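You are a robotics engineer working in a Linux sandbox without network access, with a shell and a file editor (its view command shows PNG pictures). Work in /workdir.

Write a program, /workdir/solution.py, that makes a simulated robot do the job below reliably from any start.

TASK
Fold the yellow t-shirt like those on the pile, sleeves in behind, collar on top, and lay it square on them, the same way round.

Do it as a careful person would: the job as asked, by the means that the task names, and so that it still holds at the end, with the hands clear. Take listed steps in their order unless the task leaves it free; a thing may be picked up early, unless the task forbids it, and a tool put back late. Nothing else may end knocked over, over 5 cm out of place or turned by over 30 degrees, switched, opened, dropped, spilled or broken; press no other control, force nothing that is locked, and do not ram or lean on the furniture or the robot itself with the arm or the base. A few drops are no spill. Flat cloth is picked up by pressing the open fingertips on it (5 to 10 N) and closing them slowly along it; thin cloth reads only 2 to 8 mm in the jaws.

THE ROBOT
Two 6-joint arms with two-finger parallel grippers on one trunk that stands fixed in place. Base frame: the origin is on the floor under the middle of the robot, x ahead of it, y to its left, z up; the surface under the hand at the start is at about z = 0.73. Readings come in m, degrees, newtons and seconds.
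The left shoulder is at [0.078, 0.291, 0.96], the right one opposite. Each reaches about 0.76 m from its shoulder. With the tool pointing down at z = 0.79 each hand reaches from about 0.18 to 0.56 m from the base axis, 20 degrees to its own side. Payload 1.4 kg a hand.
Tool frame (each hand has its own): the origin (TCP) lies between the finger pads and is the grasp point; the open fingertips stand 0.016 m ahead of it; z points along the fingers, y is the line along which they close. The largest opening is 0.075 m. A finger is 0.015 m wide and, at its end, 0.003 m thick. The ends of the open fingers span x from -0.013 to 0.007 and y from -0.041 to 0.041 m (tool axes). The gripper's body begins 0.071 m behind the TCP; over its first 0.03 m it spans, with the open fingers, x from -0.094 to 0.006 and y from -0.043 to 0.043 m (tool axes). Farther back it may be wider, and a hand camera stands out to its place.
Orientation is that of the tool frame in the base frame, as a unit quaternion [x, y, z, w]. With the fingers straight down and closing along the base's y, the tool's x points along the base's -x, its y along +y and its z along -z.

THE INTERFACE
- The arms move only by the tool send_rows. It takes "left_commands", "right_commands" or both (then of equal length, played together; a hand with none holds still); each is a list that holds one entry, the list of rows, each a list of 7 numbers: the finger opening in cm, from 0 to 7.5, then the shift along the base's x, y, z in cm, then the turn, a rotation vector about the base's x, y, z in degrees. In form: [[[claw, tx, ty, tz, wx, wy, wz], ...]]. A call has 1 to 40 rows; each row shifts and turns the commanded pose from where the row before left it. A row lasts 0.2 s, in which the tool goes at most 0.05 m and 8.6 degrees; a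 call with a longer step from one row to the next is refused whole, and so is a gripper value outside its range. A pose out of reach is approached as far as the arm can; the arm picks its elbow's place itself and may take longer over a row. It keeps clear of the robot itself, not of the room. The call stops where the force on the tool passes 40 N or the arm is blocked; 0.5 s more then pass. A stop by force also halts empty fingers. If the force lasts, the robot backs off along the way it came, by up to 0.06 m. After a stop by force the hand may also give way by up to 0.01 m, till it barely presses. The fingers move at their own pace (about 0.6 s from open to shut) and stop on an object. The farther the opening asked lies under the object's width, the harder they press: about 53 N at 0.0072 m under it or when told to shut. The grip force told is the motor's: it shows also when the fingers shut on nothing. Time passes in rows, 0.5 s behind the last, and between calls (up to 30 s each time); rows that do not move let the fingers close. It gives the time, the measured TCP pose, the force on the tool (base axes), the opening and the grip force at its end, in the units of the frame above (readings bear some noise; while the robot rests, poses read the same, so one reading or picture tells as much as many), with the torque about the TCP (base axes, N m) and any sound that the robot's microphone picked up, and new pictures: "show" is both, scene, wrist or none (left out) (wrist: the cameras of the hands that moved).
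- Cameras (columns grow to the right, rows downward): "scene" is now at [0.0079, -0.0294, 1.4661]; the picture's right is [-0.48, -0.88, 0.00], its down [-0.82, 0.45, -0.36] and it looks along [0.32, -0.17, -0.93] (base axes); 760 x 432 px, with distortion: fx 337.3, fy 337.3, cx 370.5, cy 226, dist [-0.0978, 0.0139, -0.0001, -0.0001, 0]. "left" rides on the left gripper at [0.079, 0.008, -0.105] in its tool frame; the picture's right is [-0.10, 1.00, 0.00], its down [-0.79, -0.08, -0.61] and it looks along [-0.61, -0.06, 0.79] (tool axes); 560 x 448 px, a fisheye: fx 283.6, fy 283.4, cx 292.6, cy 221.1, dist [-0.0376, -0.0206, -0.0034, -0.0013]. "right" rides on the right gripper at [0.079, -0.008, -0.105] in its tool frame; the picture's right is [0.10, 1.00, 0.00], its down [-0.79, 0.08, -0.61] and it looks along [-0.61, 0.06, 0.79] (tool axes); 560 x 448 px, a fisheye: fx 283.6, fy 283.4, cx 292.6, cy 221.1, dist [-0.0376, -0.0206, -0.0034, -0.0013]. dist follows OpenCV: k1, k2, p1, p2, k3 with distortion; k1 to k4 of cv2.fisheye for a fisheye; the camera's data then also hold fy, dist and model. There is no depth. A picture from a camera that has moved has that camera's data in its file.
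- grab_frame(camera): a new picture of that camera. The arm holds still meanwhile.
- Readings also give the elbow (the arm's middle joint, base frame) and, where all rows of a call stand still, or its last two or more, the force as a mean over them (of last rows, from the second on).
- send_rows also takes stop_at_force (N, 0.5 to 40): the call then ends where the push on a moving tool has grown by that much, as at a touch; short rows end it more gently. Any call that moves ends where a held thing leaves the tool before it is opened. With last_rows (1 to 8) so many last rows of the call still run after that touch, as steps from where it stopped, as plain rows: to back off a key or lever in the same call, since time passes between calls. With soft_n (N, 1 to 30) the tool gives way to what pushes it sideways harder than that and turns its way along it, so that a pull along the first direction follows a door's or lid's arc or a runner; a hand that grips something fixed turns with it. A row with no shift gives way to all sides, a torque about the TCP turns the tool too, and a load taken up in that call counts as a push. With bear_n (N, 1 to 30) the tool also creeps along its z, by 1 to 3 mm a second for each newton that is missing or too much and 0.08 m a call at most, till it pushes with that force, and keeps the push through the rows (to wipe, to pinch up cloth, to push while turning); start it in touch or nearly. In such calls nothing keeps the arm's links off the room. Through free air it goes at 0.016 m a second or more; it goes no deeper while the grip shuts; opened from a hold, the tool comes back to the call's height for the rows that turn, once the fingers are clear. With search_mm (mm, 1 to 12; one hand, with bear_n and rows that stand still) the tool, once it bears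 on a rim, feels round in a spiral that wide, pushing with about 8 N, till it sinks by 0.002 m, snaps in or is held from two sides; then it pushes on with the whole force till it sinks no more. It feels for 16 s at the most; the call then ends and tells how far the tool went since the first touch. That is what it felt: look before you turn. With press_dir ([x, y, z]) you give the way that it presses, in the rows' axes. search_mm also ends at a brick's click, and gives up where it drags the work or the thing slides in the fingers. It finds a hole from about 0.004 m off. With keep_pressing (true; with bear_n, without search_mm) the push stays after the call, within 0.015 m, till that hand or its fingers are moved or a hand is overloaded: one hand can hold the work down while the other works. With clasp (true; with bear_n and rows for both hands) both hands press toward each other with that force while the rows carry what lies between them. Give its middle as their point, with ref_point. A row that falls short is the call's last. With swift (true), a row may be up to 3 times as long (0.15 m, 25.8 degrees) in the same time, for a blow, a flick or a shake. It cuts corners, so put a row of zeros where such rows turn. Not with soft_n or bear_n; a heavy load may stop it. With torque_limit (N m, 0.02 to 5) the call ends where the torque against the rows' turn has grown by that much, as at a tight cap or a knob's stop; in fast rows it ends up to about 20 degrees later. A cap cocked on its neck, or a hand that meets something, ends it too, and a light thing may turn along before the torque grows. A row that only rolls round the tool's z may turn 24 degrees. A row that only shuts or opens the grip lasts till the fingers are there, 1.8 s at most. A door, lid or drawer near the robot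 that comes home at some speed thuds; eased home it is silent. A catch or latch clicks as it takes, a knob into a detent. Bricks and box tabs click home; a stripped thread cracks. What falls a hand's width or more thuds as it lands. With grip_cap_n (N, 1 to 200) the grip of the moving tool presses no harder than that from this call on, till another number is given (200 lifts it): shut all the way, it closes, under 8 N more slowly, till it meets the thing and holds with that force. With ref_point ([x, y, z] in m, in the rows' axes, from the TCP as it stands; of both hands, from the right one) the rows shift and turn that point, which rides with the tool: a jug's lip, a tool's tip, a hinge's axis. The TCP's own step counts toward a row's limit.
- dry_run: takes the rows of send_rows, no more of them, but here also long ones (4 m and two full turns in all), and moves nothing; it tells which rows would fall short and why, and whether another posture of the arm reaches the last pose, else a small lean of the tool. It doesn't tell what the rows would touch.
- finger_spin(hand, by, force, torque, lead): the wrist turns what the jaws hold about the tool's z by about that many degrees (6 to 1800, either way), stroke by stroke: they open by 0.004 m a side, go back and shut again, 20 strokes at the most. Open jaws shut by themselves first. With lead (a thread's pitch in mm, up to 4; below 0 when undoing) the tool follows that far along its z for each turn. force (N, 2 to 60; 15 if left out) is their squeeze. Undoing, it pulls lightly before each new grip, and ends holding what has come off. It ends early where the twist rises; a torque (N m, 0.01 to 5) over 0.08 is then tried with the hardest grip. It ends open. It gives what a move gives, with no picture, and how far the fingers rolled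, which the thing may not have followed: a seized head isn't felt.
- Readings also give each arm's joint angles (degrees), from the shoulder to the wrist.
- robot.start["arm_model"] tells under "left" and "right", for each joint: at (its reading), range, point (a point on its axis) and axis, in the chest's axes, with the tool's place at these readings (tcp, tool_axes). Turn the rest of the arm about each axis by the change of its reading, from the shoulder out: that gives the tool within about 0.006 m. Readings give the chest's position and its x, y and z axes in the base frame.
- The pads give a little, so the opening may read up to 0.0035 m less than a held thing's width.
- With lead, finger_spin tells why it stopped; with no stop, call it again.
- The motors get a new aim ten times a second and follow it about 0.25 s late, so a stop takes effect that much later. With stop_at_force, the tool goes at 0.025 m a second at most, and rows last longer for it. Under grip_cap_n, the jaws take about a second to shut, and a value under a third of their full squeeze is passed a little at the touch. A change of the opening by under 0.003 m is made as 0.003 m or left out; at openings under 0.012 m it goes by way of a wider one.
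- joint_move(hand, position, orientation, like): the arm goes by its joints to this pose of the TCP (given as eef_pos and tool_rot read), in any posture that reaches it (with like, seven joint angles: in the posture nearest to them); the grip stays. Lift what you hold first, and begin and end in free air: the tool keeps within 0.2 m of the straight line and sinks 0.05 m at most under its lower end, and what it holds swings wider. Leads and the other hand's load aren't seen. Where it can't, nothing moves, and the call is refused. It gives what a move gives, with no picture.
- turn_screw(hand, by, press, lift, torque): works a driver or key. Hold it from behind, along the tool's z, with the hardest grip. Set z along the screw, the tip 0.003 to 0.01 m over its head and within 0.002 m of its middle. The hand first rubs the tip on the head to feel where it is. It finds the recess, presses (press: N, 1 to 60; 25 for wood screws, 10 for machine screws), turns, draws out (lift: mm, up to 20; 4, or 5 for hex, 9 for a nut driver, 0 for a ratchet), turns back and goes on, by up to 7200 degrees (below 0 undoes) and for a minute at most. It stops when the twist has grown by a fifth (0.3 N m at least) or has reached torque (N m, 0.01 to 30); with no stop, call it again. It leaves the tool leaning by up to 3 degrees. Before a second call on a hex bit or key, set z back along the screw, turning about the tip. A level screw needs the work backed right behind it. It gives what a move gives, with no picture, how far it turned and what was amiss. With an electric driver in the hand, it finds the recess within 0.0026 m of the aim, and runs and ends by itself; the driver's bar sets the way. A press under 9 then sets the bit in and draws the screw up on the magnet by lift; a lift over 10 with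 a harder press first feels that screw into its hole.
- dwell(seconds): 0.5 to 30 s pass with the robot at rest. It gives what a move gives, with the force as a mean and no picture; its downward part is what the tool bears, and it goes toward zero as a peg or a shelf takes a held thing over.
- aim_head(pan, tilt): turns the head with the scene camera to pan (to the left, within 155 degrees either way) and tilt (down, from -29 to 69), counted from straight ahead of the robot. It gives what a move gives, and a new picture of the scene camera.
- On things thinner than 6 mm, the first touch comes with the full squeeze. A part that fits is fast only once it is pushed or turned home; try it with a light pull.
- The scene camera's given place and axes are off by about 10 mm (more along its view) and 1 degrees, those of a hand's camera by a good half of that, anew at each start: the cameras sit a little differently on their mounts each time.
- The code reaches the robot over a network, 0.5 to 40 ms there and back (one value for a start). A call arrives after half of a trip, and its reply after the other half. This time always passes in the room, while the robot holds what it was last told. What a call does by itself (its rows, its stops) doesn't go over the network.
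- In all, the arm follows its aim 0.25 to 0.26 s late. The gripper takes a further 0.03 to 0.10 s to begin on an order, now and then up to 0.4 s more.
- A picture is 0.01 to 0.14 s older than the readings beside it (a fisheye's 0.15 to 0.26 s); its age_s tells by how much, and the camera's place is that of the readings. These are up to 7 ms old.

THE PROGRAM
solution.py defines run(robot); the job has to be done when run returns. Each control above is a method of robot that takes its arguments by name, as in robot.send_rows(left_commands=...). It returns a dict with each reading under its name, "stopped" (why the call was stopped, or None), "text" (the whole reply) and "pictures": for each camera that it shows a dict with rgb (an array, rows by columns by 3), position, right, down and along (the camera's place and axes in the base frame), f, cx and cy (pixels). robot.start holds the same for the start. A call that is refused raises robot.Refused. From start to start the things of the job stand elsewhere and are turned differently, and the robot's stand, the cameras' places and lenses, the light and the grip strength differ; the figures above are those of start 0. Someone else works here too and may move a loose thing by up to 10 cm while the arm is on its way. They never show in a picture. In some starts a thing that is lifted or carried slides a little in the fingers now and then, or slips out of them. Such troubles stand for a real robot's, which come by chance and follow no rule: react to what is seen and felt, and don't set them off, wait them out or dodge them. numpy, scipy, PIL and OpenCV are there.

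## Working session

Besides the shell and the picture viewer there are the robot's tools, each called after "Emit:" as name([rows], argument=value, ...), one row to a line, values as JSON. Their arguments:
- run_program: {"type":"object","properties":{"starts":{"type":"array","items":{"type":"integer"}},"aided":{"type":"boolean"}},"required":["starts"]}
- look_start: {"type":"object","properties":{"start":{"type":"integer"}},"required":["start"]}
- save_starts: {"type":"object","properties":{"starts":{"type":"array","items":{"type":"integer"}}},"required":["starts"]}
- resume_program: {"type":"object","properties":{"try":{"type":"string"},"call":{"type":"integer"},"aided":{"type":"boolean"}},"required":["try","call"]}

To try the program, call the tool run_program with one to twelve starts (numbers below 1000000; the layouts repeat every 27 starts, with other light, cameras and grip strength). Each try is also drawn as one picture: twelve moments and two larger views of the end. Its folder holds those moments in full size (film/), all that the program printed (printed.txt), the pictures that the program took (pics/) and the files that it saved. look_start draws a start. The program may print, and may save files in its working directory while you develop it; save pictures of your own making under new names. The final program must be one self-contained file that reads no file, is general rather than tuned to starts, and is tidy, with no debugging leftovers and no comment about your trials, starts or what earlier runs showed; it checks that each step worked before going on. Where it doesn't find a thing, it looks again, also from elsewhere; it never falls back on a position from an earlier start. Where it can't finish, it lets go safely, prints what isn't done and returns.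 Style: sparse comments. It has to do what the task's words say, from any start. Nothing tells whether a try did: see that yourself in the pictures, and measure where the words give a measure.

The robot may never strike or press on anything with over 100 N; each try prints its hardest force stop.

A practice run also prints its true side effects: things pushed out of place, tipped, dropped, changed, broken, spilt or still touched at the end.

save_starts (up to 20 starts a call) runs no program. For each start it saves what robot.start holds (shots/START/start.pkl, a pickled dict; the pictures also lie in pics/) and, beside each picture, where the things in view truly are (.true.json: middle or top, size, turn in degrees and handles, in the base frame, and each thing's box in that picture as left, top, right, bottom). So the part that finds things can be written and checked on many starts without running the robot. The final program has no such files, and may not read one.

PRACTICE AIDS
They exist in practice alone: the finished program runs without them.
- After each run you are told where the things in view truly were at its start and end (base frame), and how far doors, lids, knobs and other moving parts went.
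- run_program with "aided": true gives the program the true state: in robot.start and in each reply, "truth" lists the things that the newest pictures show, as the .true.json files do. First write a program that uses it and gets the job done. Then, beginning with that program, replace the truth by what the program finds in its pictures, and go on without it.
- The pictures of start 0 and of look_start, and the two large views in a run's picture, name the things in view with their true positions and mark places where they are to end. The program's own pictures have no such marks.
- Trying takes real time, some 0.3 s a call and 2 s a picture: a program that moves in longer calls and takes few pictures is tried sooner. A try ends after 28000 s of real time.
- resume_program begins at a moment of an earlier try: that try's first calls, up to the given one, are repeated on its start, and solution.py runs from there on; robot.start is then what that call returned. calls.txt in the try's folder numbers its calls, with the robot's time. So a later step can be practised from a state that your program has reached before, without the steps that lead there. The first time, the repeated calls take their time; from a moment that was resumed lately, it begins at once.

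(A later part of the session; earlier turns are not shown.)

View /workdir/v/b.png

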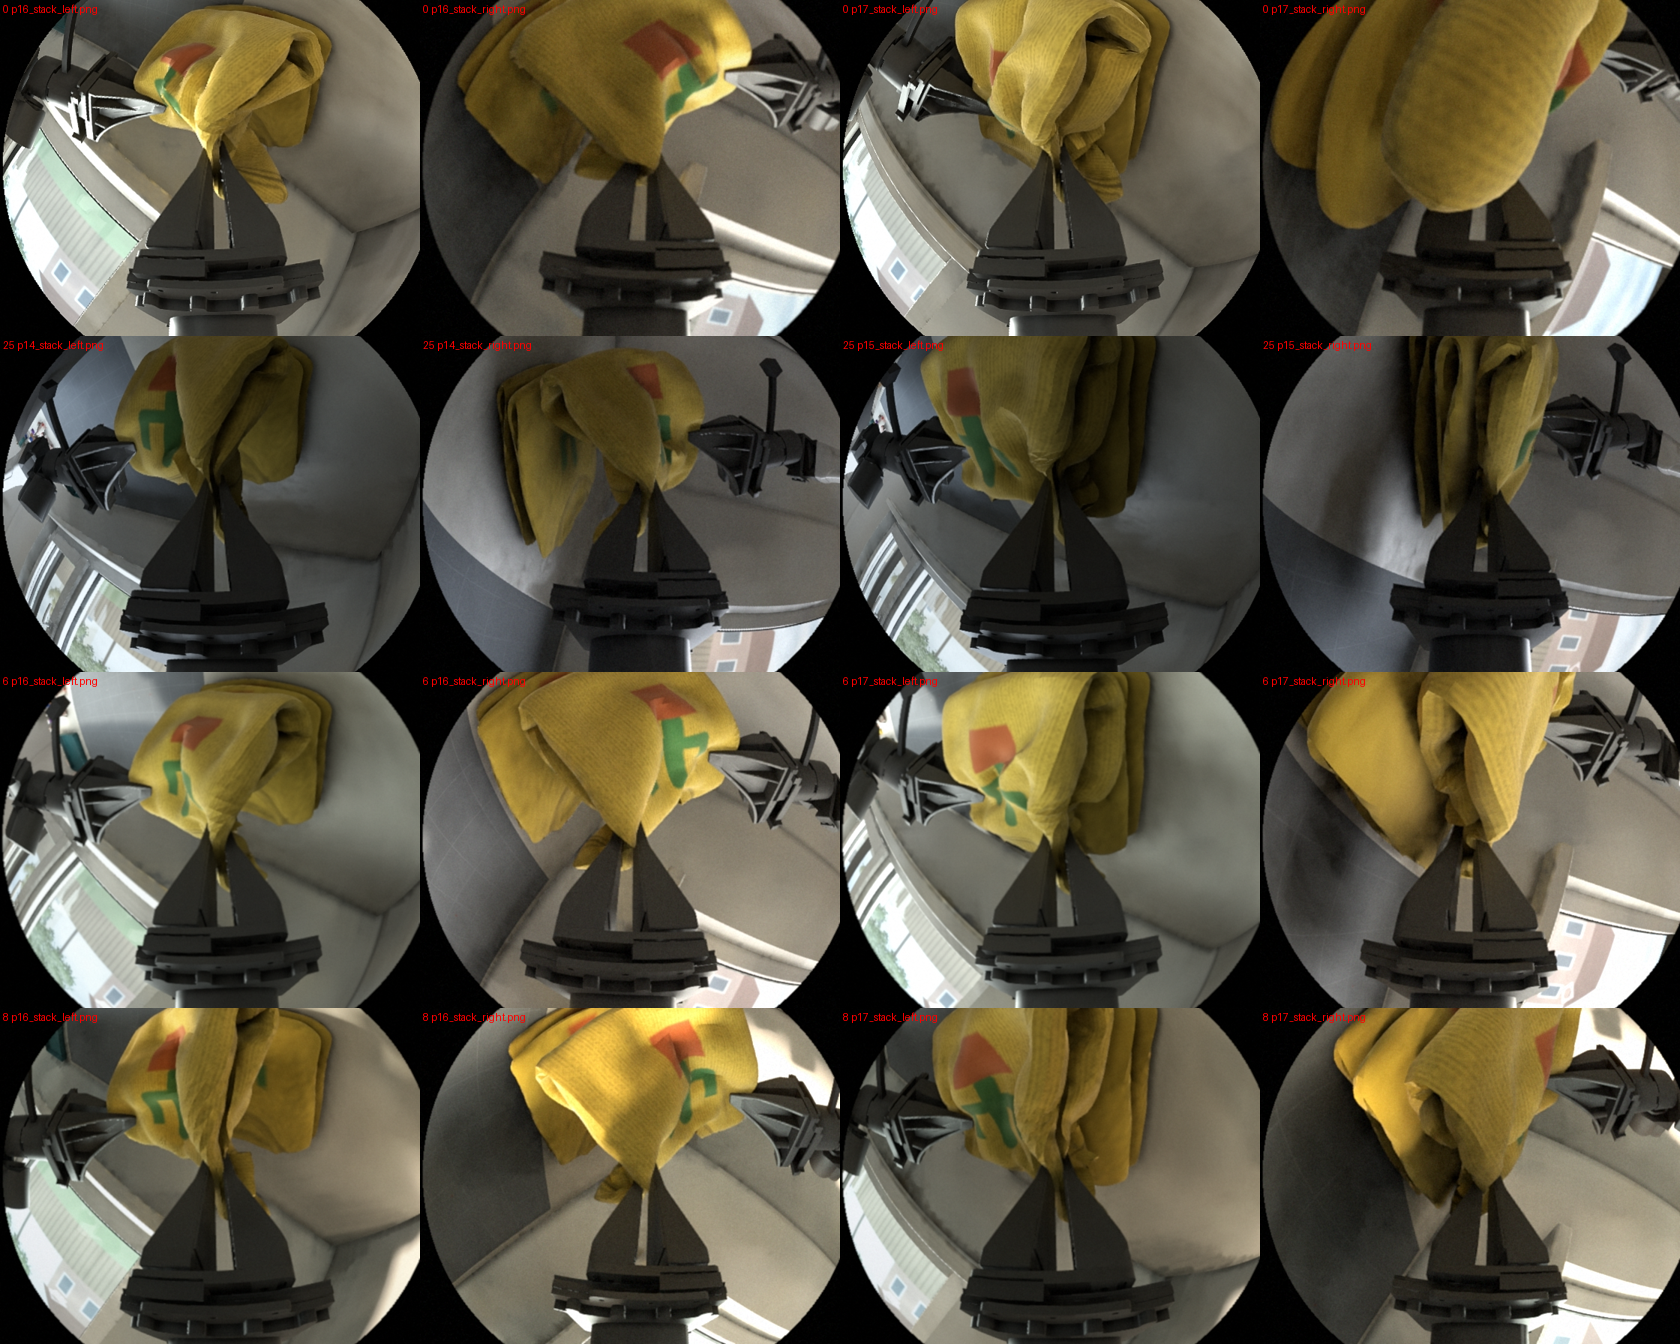

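```bash
cd /workdir && ls && wc -l src/*.py && cat src/1_head.py src/2_kin.py
```

```text
air.py
b.py
b2.py
base.py
build.py
dry.py
exp.py
exp_010.py
exp_015.py
exp_016.py
exp_017.py
exp_018.py
exp_022.py
exp_fold1.py
fake.py
fit2.py
fit3.py
fit4.py
fitcol.py
fl.py
head.py
kin.py
kin_018.py
lg.sh
lib.py
look.py
m2.py
m2b.py
m2c.py
mk.py
old
pics
ps.py
reach.py
rep.py
rt.py
runs
rz.py
scan.py
see.py
see_022.py
see_new.py
seq.py
seq2.py
setlay.py
setvar.py
sh.py
sh2.py
sh3.py
shots
sk.py
solution.py
src
src_025
src_026
src_027
src_029
src_030
start0
t1.py
t10.py
t11.py
t12.py
t13.py
t14.py
t15.py
t16.py
t17.py
t18.py
t19.py
t2.py
t3.py
t4.py
t5.py
t6.py
t7.py
t8.py
t9.py
tr.py
v
ww.py
   77 src/1_head.py
  198 src/2_kin.py
  229 src/3_see.py
  521 src/4_job.py
   60 src/5_debug.py
 1085 total
"""Folds the flat t-shirt (sides under, then the lower half under) and lays it on the pile."""
import cv2
import numpy as np
from scipy.ndimage import binary_fill_holes, map_coordinates
from scipy.optimize import least_squares
from scipy.spatial.transform import Rotation as Rot

A = np.array
UP = A([0, 0, 1.0])
SIDE = {'left': 1, 'right': -1}
TABLE = 0.73
PILE_HEIGHT = 0.041
TIP = A([0.004, 0, 0.016])


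class Unfinished(Exception):
    """The job cannot go on."""


class Again(Unfinished):
    """A step has to begin anew."""


class Unseen(Again):
    """A thing has to be looked for from elsewhere."""


def unit(a):
    return A([np.cos(np.radians(a)), np.sin(np.radians(a)), 0])


def heading_of(d):
    return np.degrees(np.arctan2(d[1], d[0]))


def dot(a, b):
    return (a * b).sum(-1, keepdims=True)


def other(hand):
    return 'left' if hand == 'right' else 'right'


def turn(angles):
    """(yaw, tilt, lean): tilt points the fingers ahead along yaw, lean to the left of it."""
    a = np.asarray(angles, float)
    return Rot.from_euler('ZXY', a[..., [0, 2, 1]] * [1, 1, -1] + [0, 0, 180], degrees=True)


def angles_of(R):
    e = (R * turn((0, 0, 0)).inv()).as_euler('ZXY', degrees=True)
    return A([e[0], -e[2], e[1]])


class Frame:
    """A place and heading on the table: u runs toward the collar, v to the left of that."""

    def __init__(self, origin, heading):
        self.origin, self.heading = A([*origin[:2], TABLE]), heading
        self.e, self.n = unit(heading), unit(heading + 90)

    def at(self, u, v=0.0, z=0.0):
        return self.origin + self.e * u + self.n * v + UP * z

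    def local(self, P):
        return (P[..., :2] - self.origin[:2]) @ A([self.e[:2], self.n[:2]]).T

    def moved(self, u, v=0.0, angle=0.0):
        return Frame(self.at(u, v), self.heading + angle)

    def toward(self, goal, share):
        return Frame(self.origin + (goal.origin - self.origin) * share, self.heading + (goal.heading - self.heading) * share)

    def distance(self, frame):
        return np.linalg.norm(self.origin - frame.origin)


# ---------------------------------------------------------------- the arms' shape and reach

SHELL = A([[x, y, z, 0.004] for x in (-0.092, 0.004) for y in (-0.052, 0.052) for z in (-0.073, -0.101)]
          + [[0.079 + a, b, -0.105 + c, 0.004] for a in (-0.015, 0.015) for b in (-0.015, 0.015) for c in (-0.015, 0.015)]
          + [[-0.06, 0, -0.045, 0.006], [-0.03, 0, -0.02, 0.006], [-0.044, 0, -0.125, 0.033]])
HAND_BALLS = A([[-0.06, -0.025, -0.09, 0.022], [-0.06, 0.025, -0.09, 0.022], [-0.02, -0.02, -0.084, 0.022],
                [-0.02, 0.02, -0.084, 0.022], [-0.047, 0, -0.135, 0.027], [0.079, 0, -0.11, 0.018],
                [0.04, 0, -0.118, 0.008], [-0.02, 0, -0.035, 0.02], [0, 0, 0, 0.015]])
WRIST_BALLS = A([[0.005, 0.009, 0.031], [0.07, 0.021, 0.032], [0.074, -0.009, 0.03], [0.012, 0.078, 0.037],
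                 [0.009, 0.056, 0.045]])
FORE_BALLS = A([[0.008, 0, 0.044], [0.049, 0, 0.03], [0.09, 0.02, 0.033], [0.13, 0.035, 0.038], [0.17, 0.04, 0.04],
                [0.21, 0.04, 0.04], [0.252, 0, 0.05]])
RADII = np.r_[HAND_BALLS[:, 3], WRIST_BALLS[:, 2], FORE_BALLS[:, 2], 0.07, 0.05, 0.045, 0.045]
UPPER, FORE, WRIST = 0.264, 0.2521, 0.0739
STIFFNESS = A([80, 85, 100, 18, 20, 30])


def chain(hand, tip, M):
    """Joint places, joint axes and joint overshoots of an arm, for tool axes M (n, 3, 3)."""
    base = A([0.06, 0.3 * SIDE[hand], 0.96])
    wrist = tip - M @ (TIP + [0.044, 0, 0.1675])
    er = (wrist - base) * [1, 1, 0]
    er /= np.sqrt(dot(er, er))
    z = M[..., 2]
    pitch = np.arctan2(dot(z, er), z[:, 2:]) % (2 * np.pi)
    fore = wrist - WRIST * (np.sin(pitch) * er + np.cos(pitch) * UP)
    r, h = dot(fore - base, er) - 0.02, fore[:, 2:] - base[2]
    span = np.hypot(r, h)
    bend = np.arccos(np.clip((span ** 2 - UPPER ** 2 - FORE ** 2) / (2 * UPPER * FORE), -1, 1))
    q2 = np.arctan2(r, h) - np.arctan2(FORE * np.sin(bend), UPPER + FORE * np.cos(bend))
    q4 = np.degrees(pitch - q2 - bend) - 13.74
    out = np.sin(pitch) * UP - np.cos(pitch) * er
    q6 = np.degrees(np.arctan2(dot(M[..., 1], out), -dot(M[..., 0], out)))
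    shoulder = base + 0.02 * er
    elbow = shoulder + UPPER * (np.sin(q2) * er + np.cos(q2) * UP)
    across = np.cross(UP, er)
    places = np.stack([base + 0 * er, shoulder, elbow, fore, wrist, wrist], 1)
    axes = np.stack([UP + 0 * er, across, across, across, out, z], 1)
    return places, axes, np.hstack([span - 0.497, 0.15 - span, 0.002 * (abs(q4) - 82), 0.002 * (abs(q6) - 112)])


def pressing(hand, tip, R, force):
    """The pose to ask of the soft joints so that the tip stays in its pose and presses down with this force."""
    if not force:
        return tip, R
    places, axes, _ = chain(hand, tip, R.as_matrix()[None])
    bends = -force * np.cross(axes[0], tip - places[0])[:, 2] / STIFFNESS
    for place, axis, bend in list(zip(places[0], axes[0], bends))[::-1]:
        spin = Rot.from_rotvec(axis * bend)
        tip, R = place + spin.apply(tip - place), spin * R
    return tip, R


def arm_balls(hand, tip, M):
    places, axes, joints = chain(hand, tip, M)
    shoulder, elbow, fore, wrist = (places[:, i, None] for i in range(1, 5))
    along = (elbow - fore) / FORE
    balls = [tip + (HAND_BALLS[:, :3] - TIP) @ M.transpose(0, 2, 1),
             wrist + WRIST_BALLS[:, :1] * axes[:, 4, None] + WRIST_BALLS[:, 1:2] * (fore - wrist) / WRIST,
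             fore + FORE_BALLS[:, :1] * along + FORE_BALLS[:, 1:2] * np.cross(axes[:, 2, None], along),
             shoulder + (elbow - shoulder) * A([[0], [0.25], [0.5], [0.75]])]
    return np.hstack(balls), joints


def outside(*gaps):
    g = np.stack(gaps)
    return np.sqrt((np.maximum(g, 0) ** 2).sum(0)) + np.minimum(g.max(0), 0)


class Stop:
    """A point of a path: fingertip places on the map, tool angles and opening (cm) by hand."""

    def __init__(self, tips, angles=None, claw=None, press=0.0, step=0.04, rows=1):
        self.tips, self.angles, self.press, self.step, self.rows = tips, angles or {}, press, step, rows
        self.claw = claw if isinstance(claw, dict) else {} if claw is None else dict.fromkeys(tips, claw)


class Room:
    """What the arms have to keep clear of: table, walls, sill, stand, pile and each other."""

    def __init__(self, drift, wall, pile):
        self.drift, self.wall, self.pile, self.pile_height = drift, wall, pile, PILE_HEIGHT
        self.side = max(0.58, pile.origin[1] + 0.25)

    def strain(self, tips, angles):
        """Overshoots (m) of reach and clearance for angles (n, hands, 3)."""
        over, arms = [], []
        for i, (hand, tip) in enumerate(tips.items()):
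            M = turn(angles[:, i]).as_matrix()
            tip = tip - self.drift[hand]
            balls, joints = arm_balls(hand, tip, M)
            arms.append(balls)
            P = np.hstack([tip + (SHELL[:, :3] - TIP) @ M.transpose(0, 2, 1), balls[:, 9:15]])
            x, y, z = np.moveaxis(P, -1, 0)
            stand = np.minimum(outside(x - 0.165, z - 0.865, 0.79 - z), outside(np.hypot(x - 0.06, abs(y) - 0.3) - 0.068, z - 1.02))
            P = P + self.drift[hand]
            x, y, z = np.moveaxis(P, -1, 0)
            u, v = np.moveaxis(abs(self.pile.local(P)), -1, 0)
            gaps = [np.where(np.arange(P.shape[1]) < 16, z - TABLE, 1), self.wall - x, self.side - y, stand,
                    outside(self.wall - 0.062 - x, abs(z - 0.915) - 0.02) - 0.014,
                    outside(u - 0.105, v - 0.095, z - TABLE - self.pile_height)]
            over += [joints, 0.012 - (np.stack(gaps, 1) - np.r_[SHELL[:, 3], RADII[9:15] + 0.003]).min(2)]
        if len(arms) == 2:
            apart = np.linalg.norm(arms[0][:, :, None] - arms[1][:, None], axis=3) - RADII[:, None] - RADII
            over.append(0.036 - apart.min((1, 2))[:, None])
        return np.hstack(over)

    def postures(self, stop, stiff=(1.5, 1, 1), guess=None):
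        """The angles nearest to the stop's that are in reach and clear, their overshoot and their cost."""
        hands = list(stop.tips)
        wish = A([stop.angles[h] for h in hands], float).ravel()
        weight = A([stiff[h] if isinstance(stiff, dict) else stiff for h in hands]).ravel()

        def cost(X):
            over = self.strain(stop.tips, X.reshape(len(X), -1, 3))
            return np.hstack([(X - wish) * weight, 8000 * np.maximum(over, 0)])

        def slope(x):
            c = cost(np.vstack([x, x + 0.05 * np.eye(len(x))]))
            return (c[1:] - c[0]).T / 0.05

        first = A([{**stop.angles, **(guess or {})}[h] for h in hands], float).ravel()
        best = None
        for k in ([0, 0, 0], [0, 20, 0], [0, -12, 0], [25, 10, 0], [-25, 10, 0]):
            fit = least_squares(lambda x: cost(x[None])[0], first + np.tile(k, len(hands)), slope, max_nfev=25, xtol=1e-3, ftol=1e-3)
            if best is None or fit.cost < best.cost:
                best = fit
            if best.fun[len(wish):].max() < 12:
                break
        return dict(zip(hands, best.x.reshape(-1, 3))), best.fun[len(wish):].max() / 8000, best.cost

    def route(self, stops, stiff=(1.5, 1, 1), guess=None):
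        for stop in stops:
            stop.angles = guess = self.postures(stop, stiff, guess)[0]
        return stops


class Arms:
    """Plays paths as rows. A hand's drift is its fingertips' place on the map less their reading; its skew is the same for its lean."""

    def __init__(self, robot):
        self.robot, self.last = robot, robot.start
        self.aim = {h: self.read(h) for h in SIDE}
        self.asked = dict(self.aim)
        self.claw = {h: min(7.5, 100 * self.gap(h)) for h in SIDE}
        self.drift, self.skew = {h: np.zeros(3) for h in SIDE}, dict.fromkeys(SIDE, 0.0)

    def read(self, hand):
        R = Rot.from_quat(self.last[hand + '_tool_rot'])
        return A(self.last[hand + '_eef_pos']) + R.apply(TIP), R

    def gap(self, hand):
        return self.last[hand + '_finger_gap']

    def tip(self, hand):
        return self.aim[hand][0] + self.drift[hand]

    def angles(self):
        return {h: angles_of(self.aim[h][1]) + [0, 0, self.skew[h]] for h in SIDE}

    def rows(self, stops):
        rows = {h: [] for h in SIDE if any(h in stop.tips for stop in stops)}
        for stop in stops:
            before, claws = dict(self.asked), dict(self.claw)
            for h, tip in stop.tips.items():
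                R = turn(np.subtract(stop.angles[h], (0, 0, self.skew[h]))) if h in stop.angles else self.aim[h][1]
                self.aim[h] = tip - self.drift[h], R
                self.asked[h] = pressing(h, *self.aim[h], stop.press)
            self.claw.update(stop.claw)
            shifts = {h: self.asked[h][0] - before[h][0] for h in rows}
            spins = {h: (self.asked[h][1] * before[h][1].inv()).as_rotvec(degrees=True) for h in rows}
            n = int(np.ceil(max(stop.rows, *(np.linalg.norm(shifts[h]) / stop.step for h in rows),
                                *(np.linalg.norm(spins[h]) / 8 for h in rows))))
            f = np.arange(n + 1)[:, None] / n
            for h in rows:
                tcp = shifts[h] * f - (Rot.from_rotvec(spins[h] * f, degrees=True) * before[h][1]).apply(TIP)
                claw = np.clip(claws[h] + (self.claw[h] - claws[h]) * f[1:], 0, 7.5)
                rows[h] += np.hstack([claw, 100 * np.diff(tcp, axis=0), np.tile(spins[h] / n, (n, 1))]).tolist()
        return rows

    def go(self, stops, show=None):
        """True if the whole path was played."""
        rows = self.rows(stops)
        count = len(next(iter(rows.values())))
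        for i in range(0, count, 40):
            extra = {'show': show} if show and i + 40 >= count else {}
            self.last = self.robot.send_rows(**{h + '_commands': [r[i:i + 40]] for h, r in rows.items()}, **extra)
            if self.last['stopped'] or 'out of reach' in self.last['text']:
                for h in rows:
                    self.aim[h] = self.asked[h] = self.read(h)
                return False
        return True

    def must(self, stops, show=None):
        if not self.go(stops, show):
            raise Again('an arm is held up on its way')
```

```bash
cd /workdir && cat src/3_see.py
```

```text
# ---------------------------------------------------------------- seeing

RES = 0.002
ORIGIN = A([0.08, -0.56])
GRID = ORIGIN + RES * np.stack(np.mgrid[:370, :660], -1)
HALF = [(0, 0.1505), (0.232, 0.15), (0.217, 0.187), (0.299, 0.238), (0.323, 0.2), (0.347, 0.157), (0.361, 0.122),
        (0.382, 0.069), (0.397, 0.051), (0.387, 0.031), (0.384, 0.012)]
OUTLINE = HALF + [(u, -v) for u, v in HALF[::-1]]
LENGTH, PRINT = 0.397, 0.269


def axes_of(cam):
    return A([cam['right'], cam['down'], cam['along']])


def project(cam, P):
    x, y, z = np.moveaxis((P - cam['position']) @ axes_of(cam).T, -1, 0)
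    k = cam['dist']
    if cam['model'] == 'fisheye':
        r = np.hypot(x, y) + 1e-12
        t = np.arctan2(r, z)
        scale = t * np.polyval([*k[3::-1], 1], t * t) / r
    else:
        z = np.maximum(z, 0.05)
        scale = np.polyval([k[4], k[1], k[0], 1], np.minimum((x * x + y * y) / z ** 2, 3)) / z
    return np.stack([cam['f'] * x * scale + cam['cx'], cam['fy'] * y * scale + cam['cy']], -1)


def fisheye_rays(cam, pixels):
    p = (pixels - [cam['cx'], cam['cy']]) / [cam['f'], cam['fy']]
    r = t = np.sqrt(dot(p, p)) + 1e-9
    for _ in range(8):
        t = r / np.polyval([*cam['dist'][3::-1], 1], np.minimum(t * t, 1.3))
    return np.hstack([p / r * np.sin(t), np.cos(t)]) @ axes_of(cam)


def morph(mask, kind, size):
    return cv2.morphologyEx(mask.astype('u1'), kind, np.ones((size, size), 'u1')) > 0


def colours(rgb):
    """Masks of the cloth, and of the green and red parts of its print."""
    r, g, b = np.moveaxis(cv2.GaussianBlur(np.ascontiguousarray(rgb), (0, 0), 0.7).astype('f4'), -1, 0)
    top, tint, size = np.maximum(r, g) + 12, np.log((r + 4) / (g + 4)), rgb.shape[0] // 5 | 1
    yellow = (np.minimum(r, g) - b) / top > 0.3
    plain = (yellow & (abs(tint - 0.15) < 0.2)).astype('f4')
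    usual = (cv2.blur(tint * plain, (size, size)) + 0.0015) / (cv2.blur(plain, (size, size)) + 0.01)
    inside = morph(yellow, cv2.MORPH_CLOSE, size)
    green = inside & (tint < usual - 0.27) & ((g - b) / top > 0.14)
    red = inside & (tint > np.maximum(usual + 0.27, 0.38)) & ((r - b) / top > 0.45)
    return morph(yellow | green | red, cv2.MORPH_CLOSE, 3), green, red


def largest(mask):
    """The mask without its lesser pieces."""
    _, label, stats, _ = cv2.connectedComponentsWithStats(mask.astype('u1'))
    area = np.r_[0, stats[1:, cv2.CC_STAT_AREA]]
    return (area > 0.3 * area.max())[label]


def pieces(mask, least):
    count, label, stats, _ = cv2.connectedComponentsWithStats(mask.astype('u1'))
    return [label == i for i in range(1, count) if stats[i, cv2.CC_STAT_AREA] * RES ** 2 > least]


def border(mask):
    """Places (row, column) half way between the pixels of a mask and their neighbours outside it."""
    return np.vstack([np.argwhere(mask[1:] != mask[:-1]) + [0.5, 0], np.argwhere(mask[:, 1:] != mask[:, :-1]) + [0, 0.5]])


def distance_field(mask):
    outer, inner = (cv2.distanceTransform(m.astype('u1'), cv2.DIST_L2, 0) for m in (~mask, mask))
    field = np.where(mask, 0.5 - inner, np.minimum(outer, 200) - 0.5) * RES
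    return lambda P: map_coordinates(field, ((P[:, :2] - ORIGIN) / RES).T, order=1, mode='nearest')


def drawn(shirt):
    corners = (A([shirt.at(u, v)[:2] for u, v in OUTLINE]) - ORIGIN)[:, ::-1] / RES
    return cv2.fillPoly(np.zeros(GRID.shape[:2], 'u1'), [np.round(corners * 16).astype('i4')], 1, shift=4) > 0


class Layer:
    """Edges on the map that a hand camera's edges of the same colour mask are matched with."""

    def __init__(self, colour, mask, height, blur, trusted=None):
        self.colour, self.field, self.z, self.blur = colour, distance_field(mask), TABLE + height, blur
        self.trusted = trusted or (lambda P: True)


class View:
    """The scene picture as seen from straight above, true for things of the given height."""

    def __init__(self, cam, height):
        self.height = height
        pixels = project(cam, np.dstack([GRID, np.full(GRID.shape[:2], TABLE + height)])).astype('f4')
        self.rgb = cv2.remap(np.ascontiguousarray(cam['rgb']), pixels[..., 0], pixels[..., 1], cv2.INTER_CUBIC)
        self.cloth, self.green, self.red = colours(self.rgb)

    def prints(self):
        """A frame for each print in view, at the middle of its green part."""
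        pots = [GRID[m].mean(0) for m in pieces(self.red, 2e-4)]
        found = []
        for m in pieces(morph(self.green, cv2.MORPH_DILATE, 3), 8e-4):
            plant = GRID[m & self.green].mean(0)
            pot = min(pots, key=lambda p: np.linalg.norm(p - plant), default=plant)
            if 0.025 < np.linalg.norm(plant - pot) < 0.07:
                found.append(Frame(plant, heading_of(plant - pot)))
        return found

    def garment(self, mark):
        """The cloth that bears this print."""
        cell = tuple(np.round((mark.origin[:2] - ORIGIN) / RES).astype(int))
        for m in pieces(morph(self.cloth, cv2.MORPH_OPEN, 3), 0.01):
            m = binary_fill_holes(m)
            if m[cell]:
                return m
        raise Unseen('no cloth is seen round the print')

    def sides(self, frame, mask, rows):
        """The left and right edges (v) of the cloth at these places along it (u)."""
        u, v = frame.local(GRID[mask]).T
        bands = [v[abs(u - row) < 0.004] for row in rows]
        return A([(b.max(), b.min()) if len(b) else (0, 0) for b in bands])

    def straightened(self, mark, mask, first, last):
        """The print's frame, set on the line midway between the cloth's sides."""
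        rows = np.linspace(first, last, 15)
        middle = self.sides(mark, mask, rows).mean(1)
        i, j = np.triu_indices(len(rows), 3)
        slope = np.median((middle[j] - middle[i]) / (rows[j] - rows[i]))
        return mark.moved(0, np.median(middle - slope * rows), np.degrees(slope))

    def print_layers(self, blur):
        return [Layer(1, self.green, self.height, blur), Layer(2, self.red, self.height, blur)]

    def wall(self, shirt):
        """The mat's far edge shows where the wall begins."""
        collar = shirt.at(LENGTH)
        level = np.log(np.median(self.rgb[:, abs(GRID[0, :, 1] - collar[1]) < 0.17, 0], 1) + 8.0)
        x, rise = GRID[2:-2, 0, 0], level[4:] - level[:-4]
        edges = x[(x > collar[0] + 0.006) & (x < collar[0] + 0.25) & (rise > 0.13)]
        return (edges[0] if len(edges) else collar[0]) + 0.017

    def flat_shirt(self, mark, folded=0):
        """The frame of a flat shirt (origin at the hem), the share of its outline that agrees, and its scale."""
        def open_part(uv):
            return (uv[:, 0] > 0.06) & (abs(uv[:, 1]) < 0.27) & (uv[:, 1] * folded < 0.045)

        model, frame = Frame((0.3, 0), 0), mark.moved(-PRINT)
        field = distance_field(drawn(model))
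        P = ORIGIN + RES * border(self.garment(mark))
        P = P[open_part(frame.local(P))]

        def misses(x):
            return np.r_[field(Frame(x[:2], x[2]).local(P) / x[3] + model.origin[:2]), (x[3] - 1) * (5 if folded else 0.2)]

        x = [*frame.origin[:2], frame.heading, 1]
        for scale in (0.01, 0.003):
            x = least_squares(misses, x, loss='soft_l1' if scale > 0.005 else 'cauchy', f_scale=scale, x_scale=[0.01, 0.01, 2, 0.02]).x
        frame = Frame(x[:2], x[2]).moved((x[3] - 1) * PRINT)
        rim = ORIGIN + RES * border(drawn(frame))
        return frame, np.mean(abs(distance_field(self.cloth)(rim[open_part(frame.local(rim))])) < 0.012), x[3]


def finger_ends(tip, R, gap):
    return tip + R.apply([[0.003, s * (gap / 2 + 0.0015), 0] for s in (-1, 1)])


def lens_shift(cam, tip, R, gap):
    """The hand camera's true place less its given one (tool axes), from the dark fingertips against the cloth."""
    red = cv2.GaussianBlur(np.ascontiguousarray(cam['rgb']), (0, 0), 0.6)[..., 0].astype('f4')
    ends, seen = finger_ends(tip, R, gap), []
    for col, row in np.round(project(cam, ends)).astype(int):
        patch = red[row - 45:row + 55, col - 45:col + 46]
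        dark = patch < 0.5 * (np.percentile(patch[:12], 30) + np.percentile(patch[-15:], 10))
        label = cv2.connectedComponents(dark.astype('u1'))[1]
        finger = np.argwhere(label == np.bincount(label[-1], dark[-1]).argmax())
        top = finger[:, 0].min()
        if top < 3:
            return None
        seen.append([col - 45 + finger[finger[:, 0] < top + 3, 1].mean(), row - 45 + top])
    rays = fisheye_rays(cam, A(seen))
    across = np.eye(3) - rays[:, :, None] * rays[:, None]
    shift = R.inv().apply(np.linalg.solve(across.sum(0), np.einsum('nij,nj->i', across, ends)) - cam['position'])
    return shift if np.linalg.norm(shift) < 0.035 else None


def locate(cam, tip, R, gap, layers, prior, doubt):
    """The fingertips' place and lean on the map less their readings, and the share of the picture's edges that agree."""
    prior = prior * [1, 1, 0]
    cloth, *prints = colours(cam['rgb'])
    masks = [binary_fill_holes(morph(largest(cloth), cv2.MORPH_CLOSE, 7)), *prints]
    ends = project(cam, finger_ends(tip, R, gap))
    middle, span = ends.mean(0), abs(ends[1, 0] - ends[0, 0]) / 2
    sets = []
    for layer in layers:
        pixels = border(masks[layer.colour])[::5, ::-1]
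        right, down = (pixels - middle).T
        free = ((down < -12) | (abs(right) > span + 25 + 0.8 * down)) & (down < 110)
        free &= np.hypot(pixels[:, 0] - cam['cx'], pixels[:, 1] - cam['cy']) < 0.93 * cam['f']
        rays = fisheye_rays(cam, pixels[free])
        reach = (layer.z - cam['position'][2]) / np.minimum(rays[:, 2], -1e-3)
        P = cam['position'] + prior + rays * reach[:, None]
        keep = (reach < 0.35) & (rays[:, 2] < -0.25) & (abs(layer.field(P)) < 0.1) & layer.trusted(P)
        sets.append((rays[keep], layer, np.hypot(layer.blur, 0.007 * reach[keep] / rays[keep, 2])))
    count = sum(len(rays) for rays, *_ in sets)
    if count < 25:
        return prior, 0.0, 0.0

    def misses(x):
        spin = Rot.from_rotvec(x[3:]).as_matrix()
        eye, out = tip + x[:3] + spin @ (cam['position'] - tip), []
        for rays, layer, blur in sets:
            rays = rays @ spin.T
            out.append(layer.field(eye + rays * (layer.z - eye[2]) / np.minimum(rays[:, 2:], -0.05)) / blur)
        return np.concatenate(out)

    spread = A([doubt, doubt, 0.003, 0.05, 0.05, 0.06])
    x = start = np.r_[prior, 0, 0, 0]
    for wide in (8, 3, 1.2):
        def cost(x):
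            m = misses(x)
            return np.r_[np.sign(m) * wide * np.sqrt(np.log1p((m / wide) ** 2) * 25 / count), (x - start) / spread]

        x = least_squares(cost, x, x_scale=spread, max_nfev=25, xtol=1e-4, ftol=1e-4).x
    locate.info = x, count  # DEBUG
    return x[:3], angles_of(Rot.from_rotvec(x[3:]) * R)[2] - angles_of(R)[2], np.mean(abs(misses(x)) < 1.5)
```

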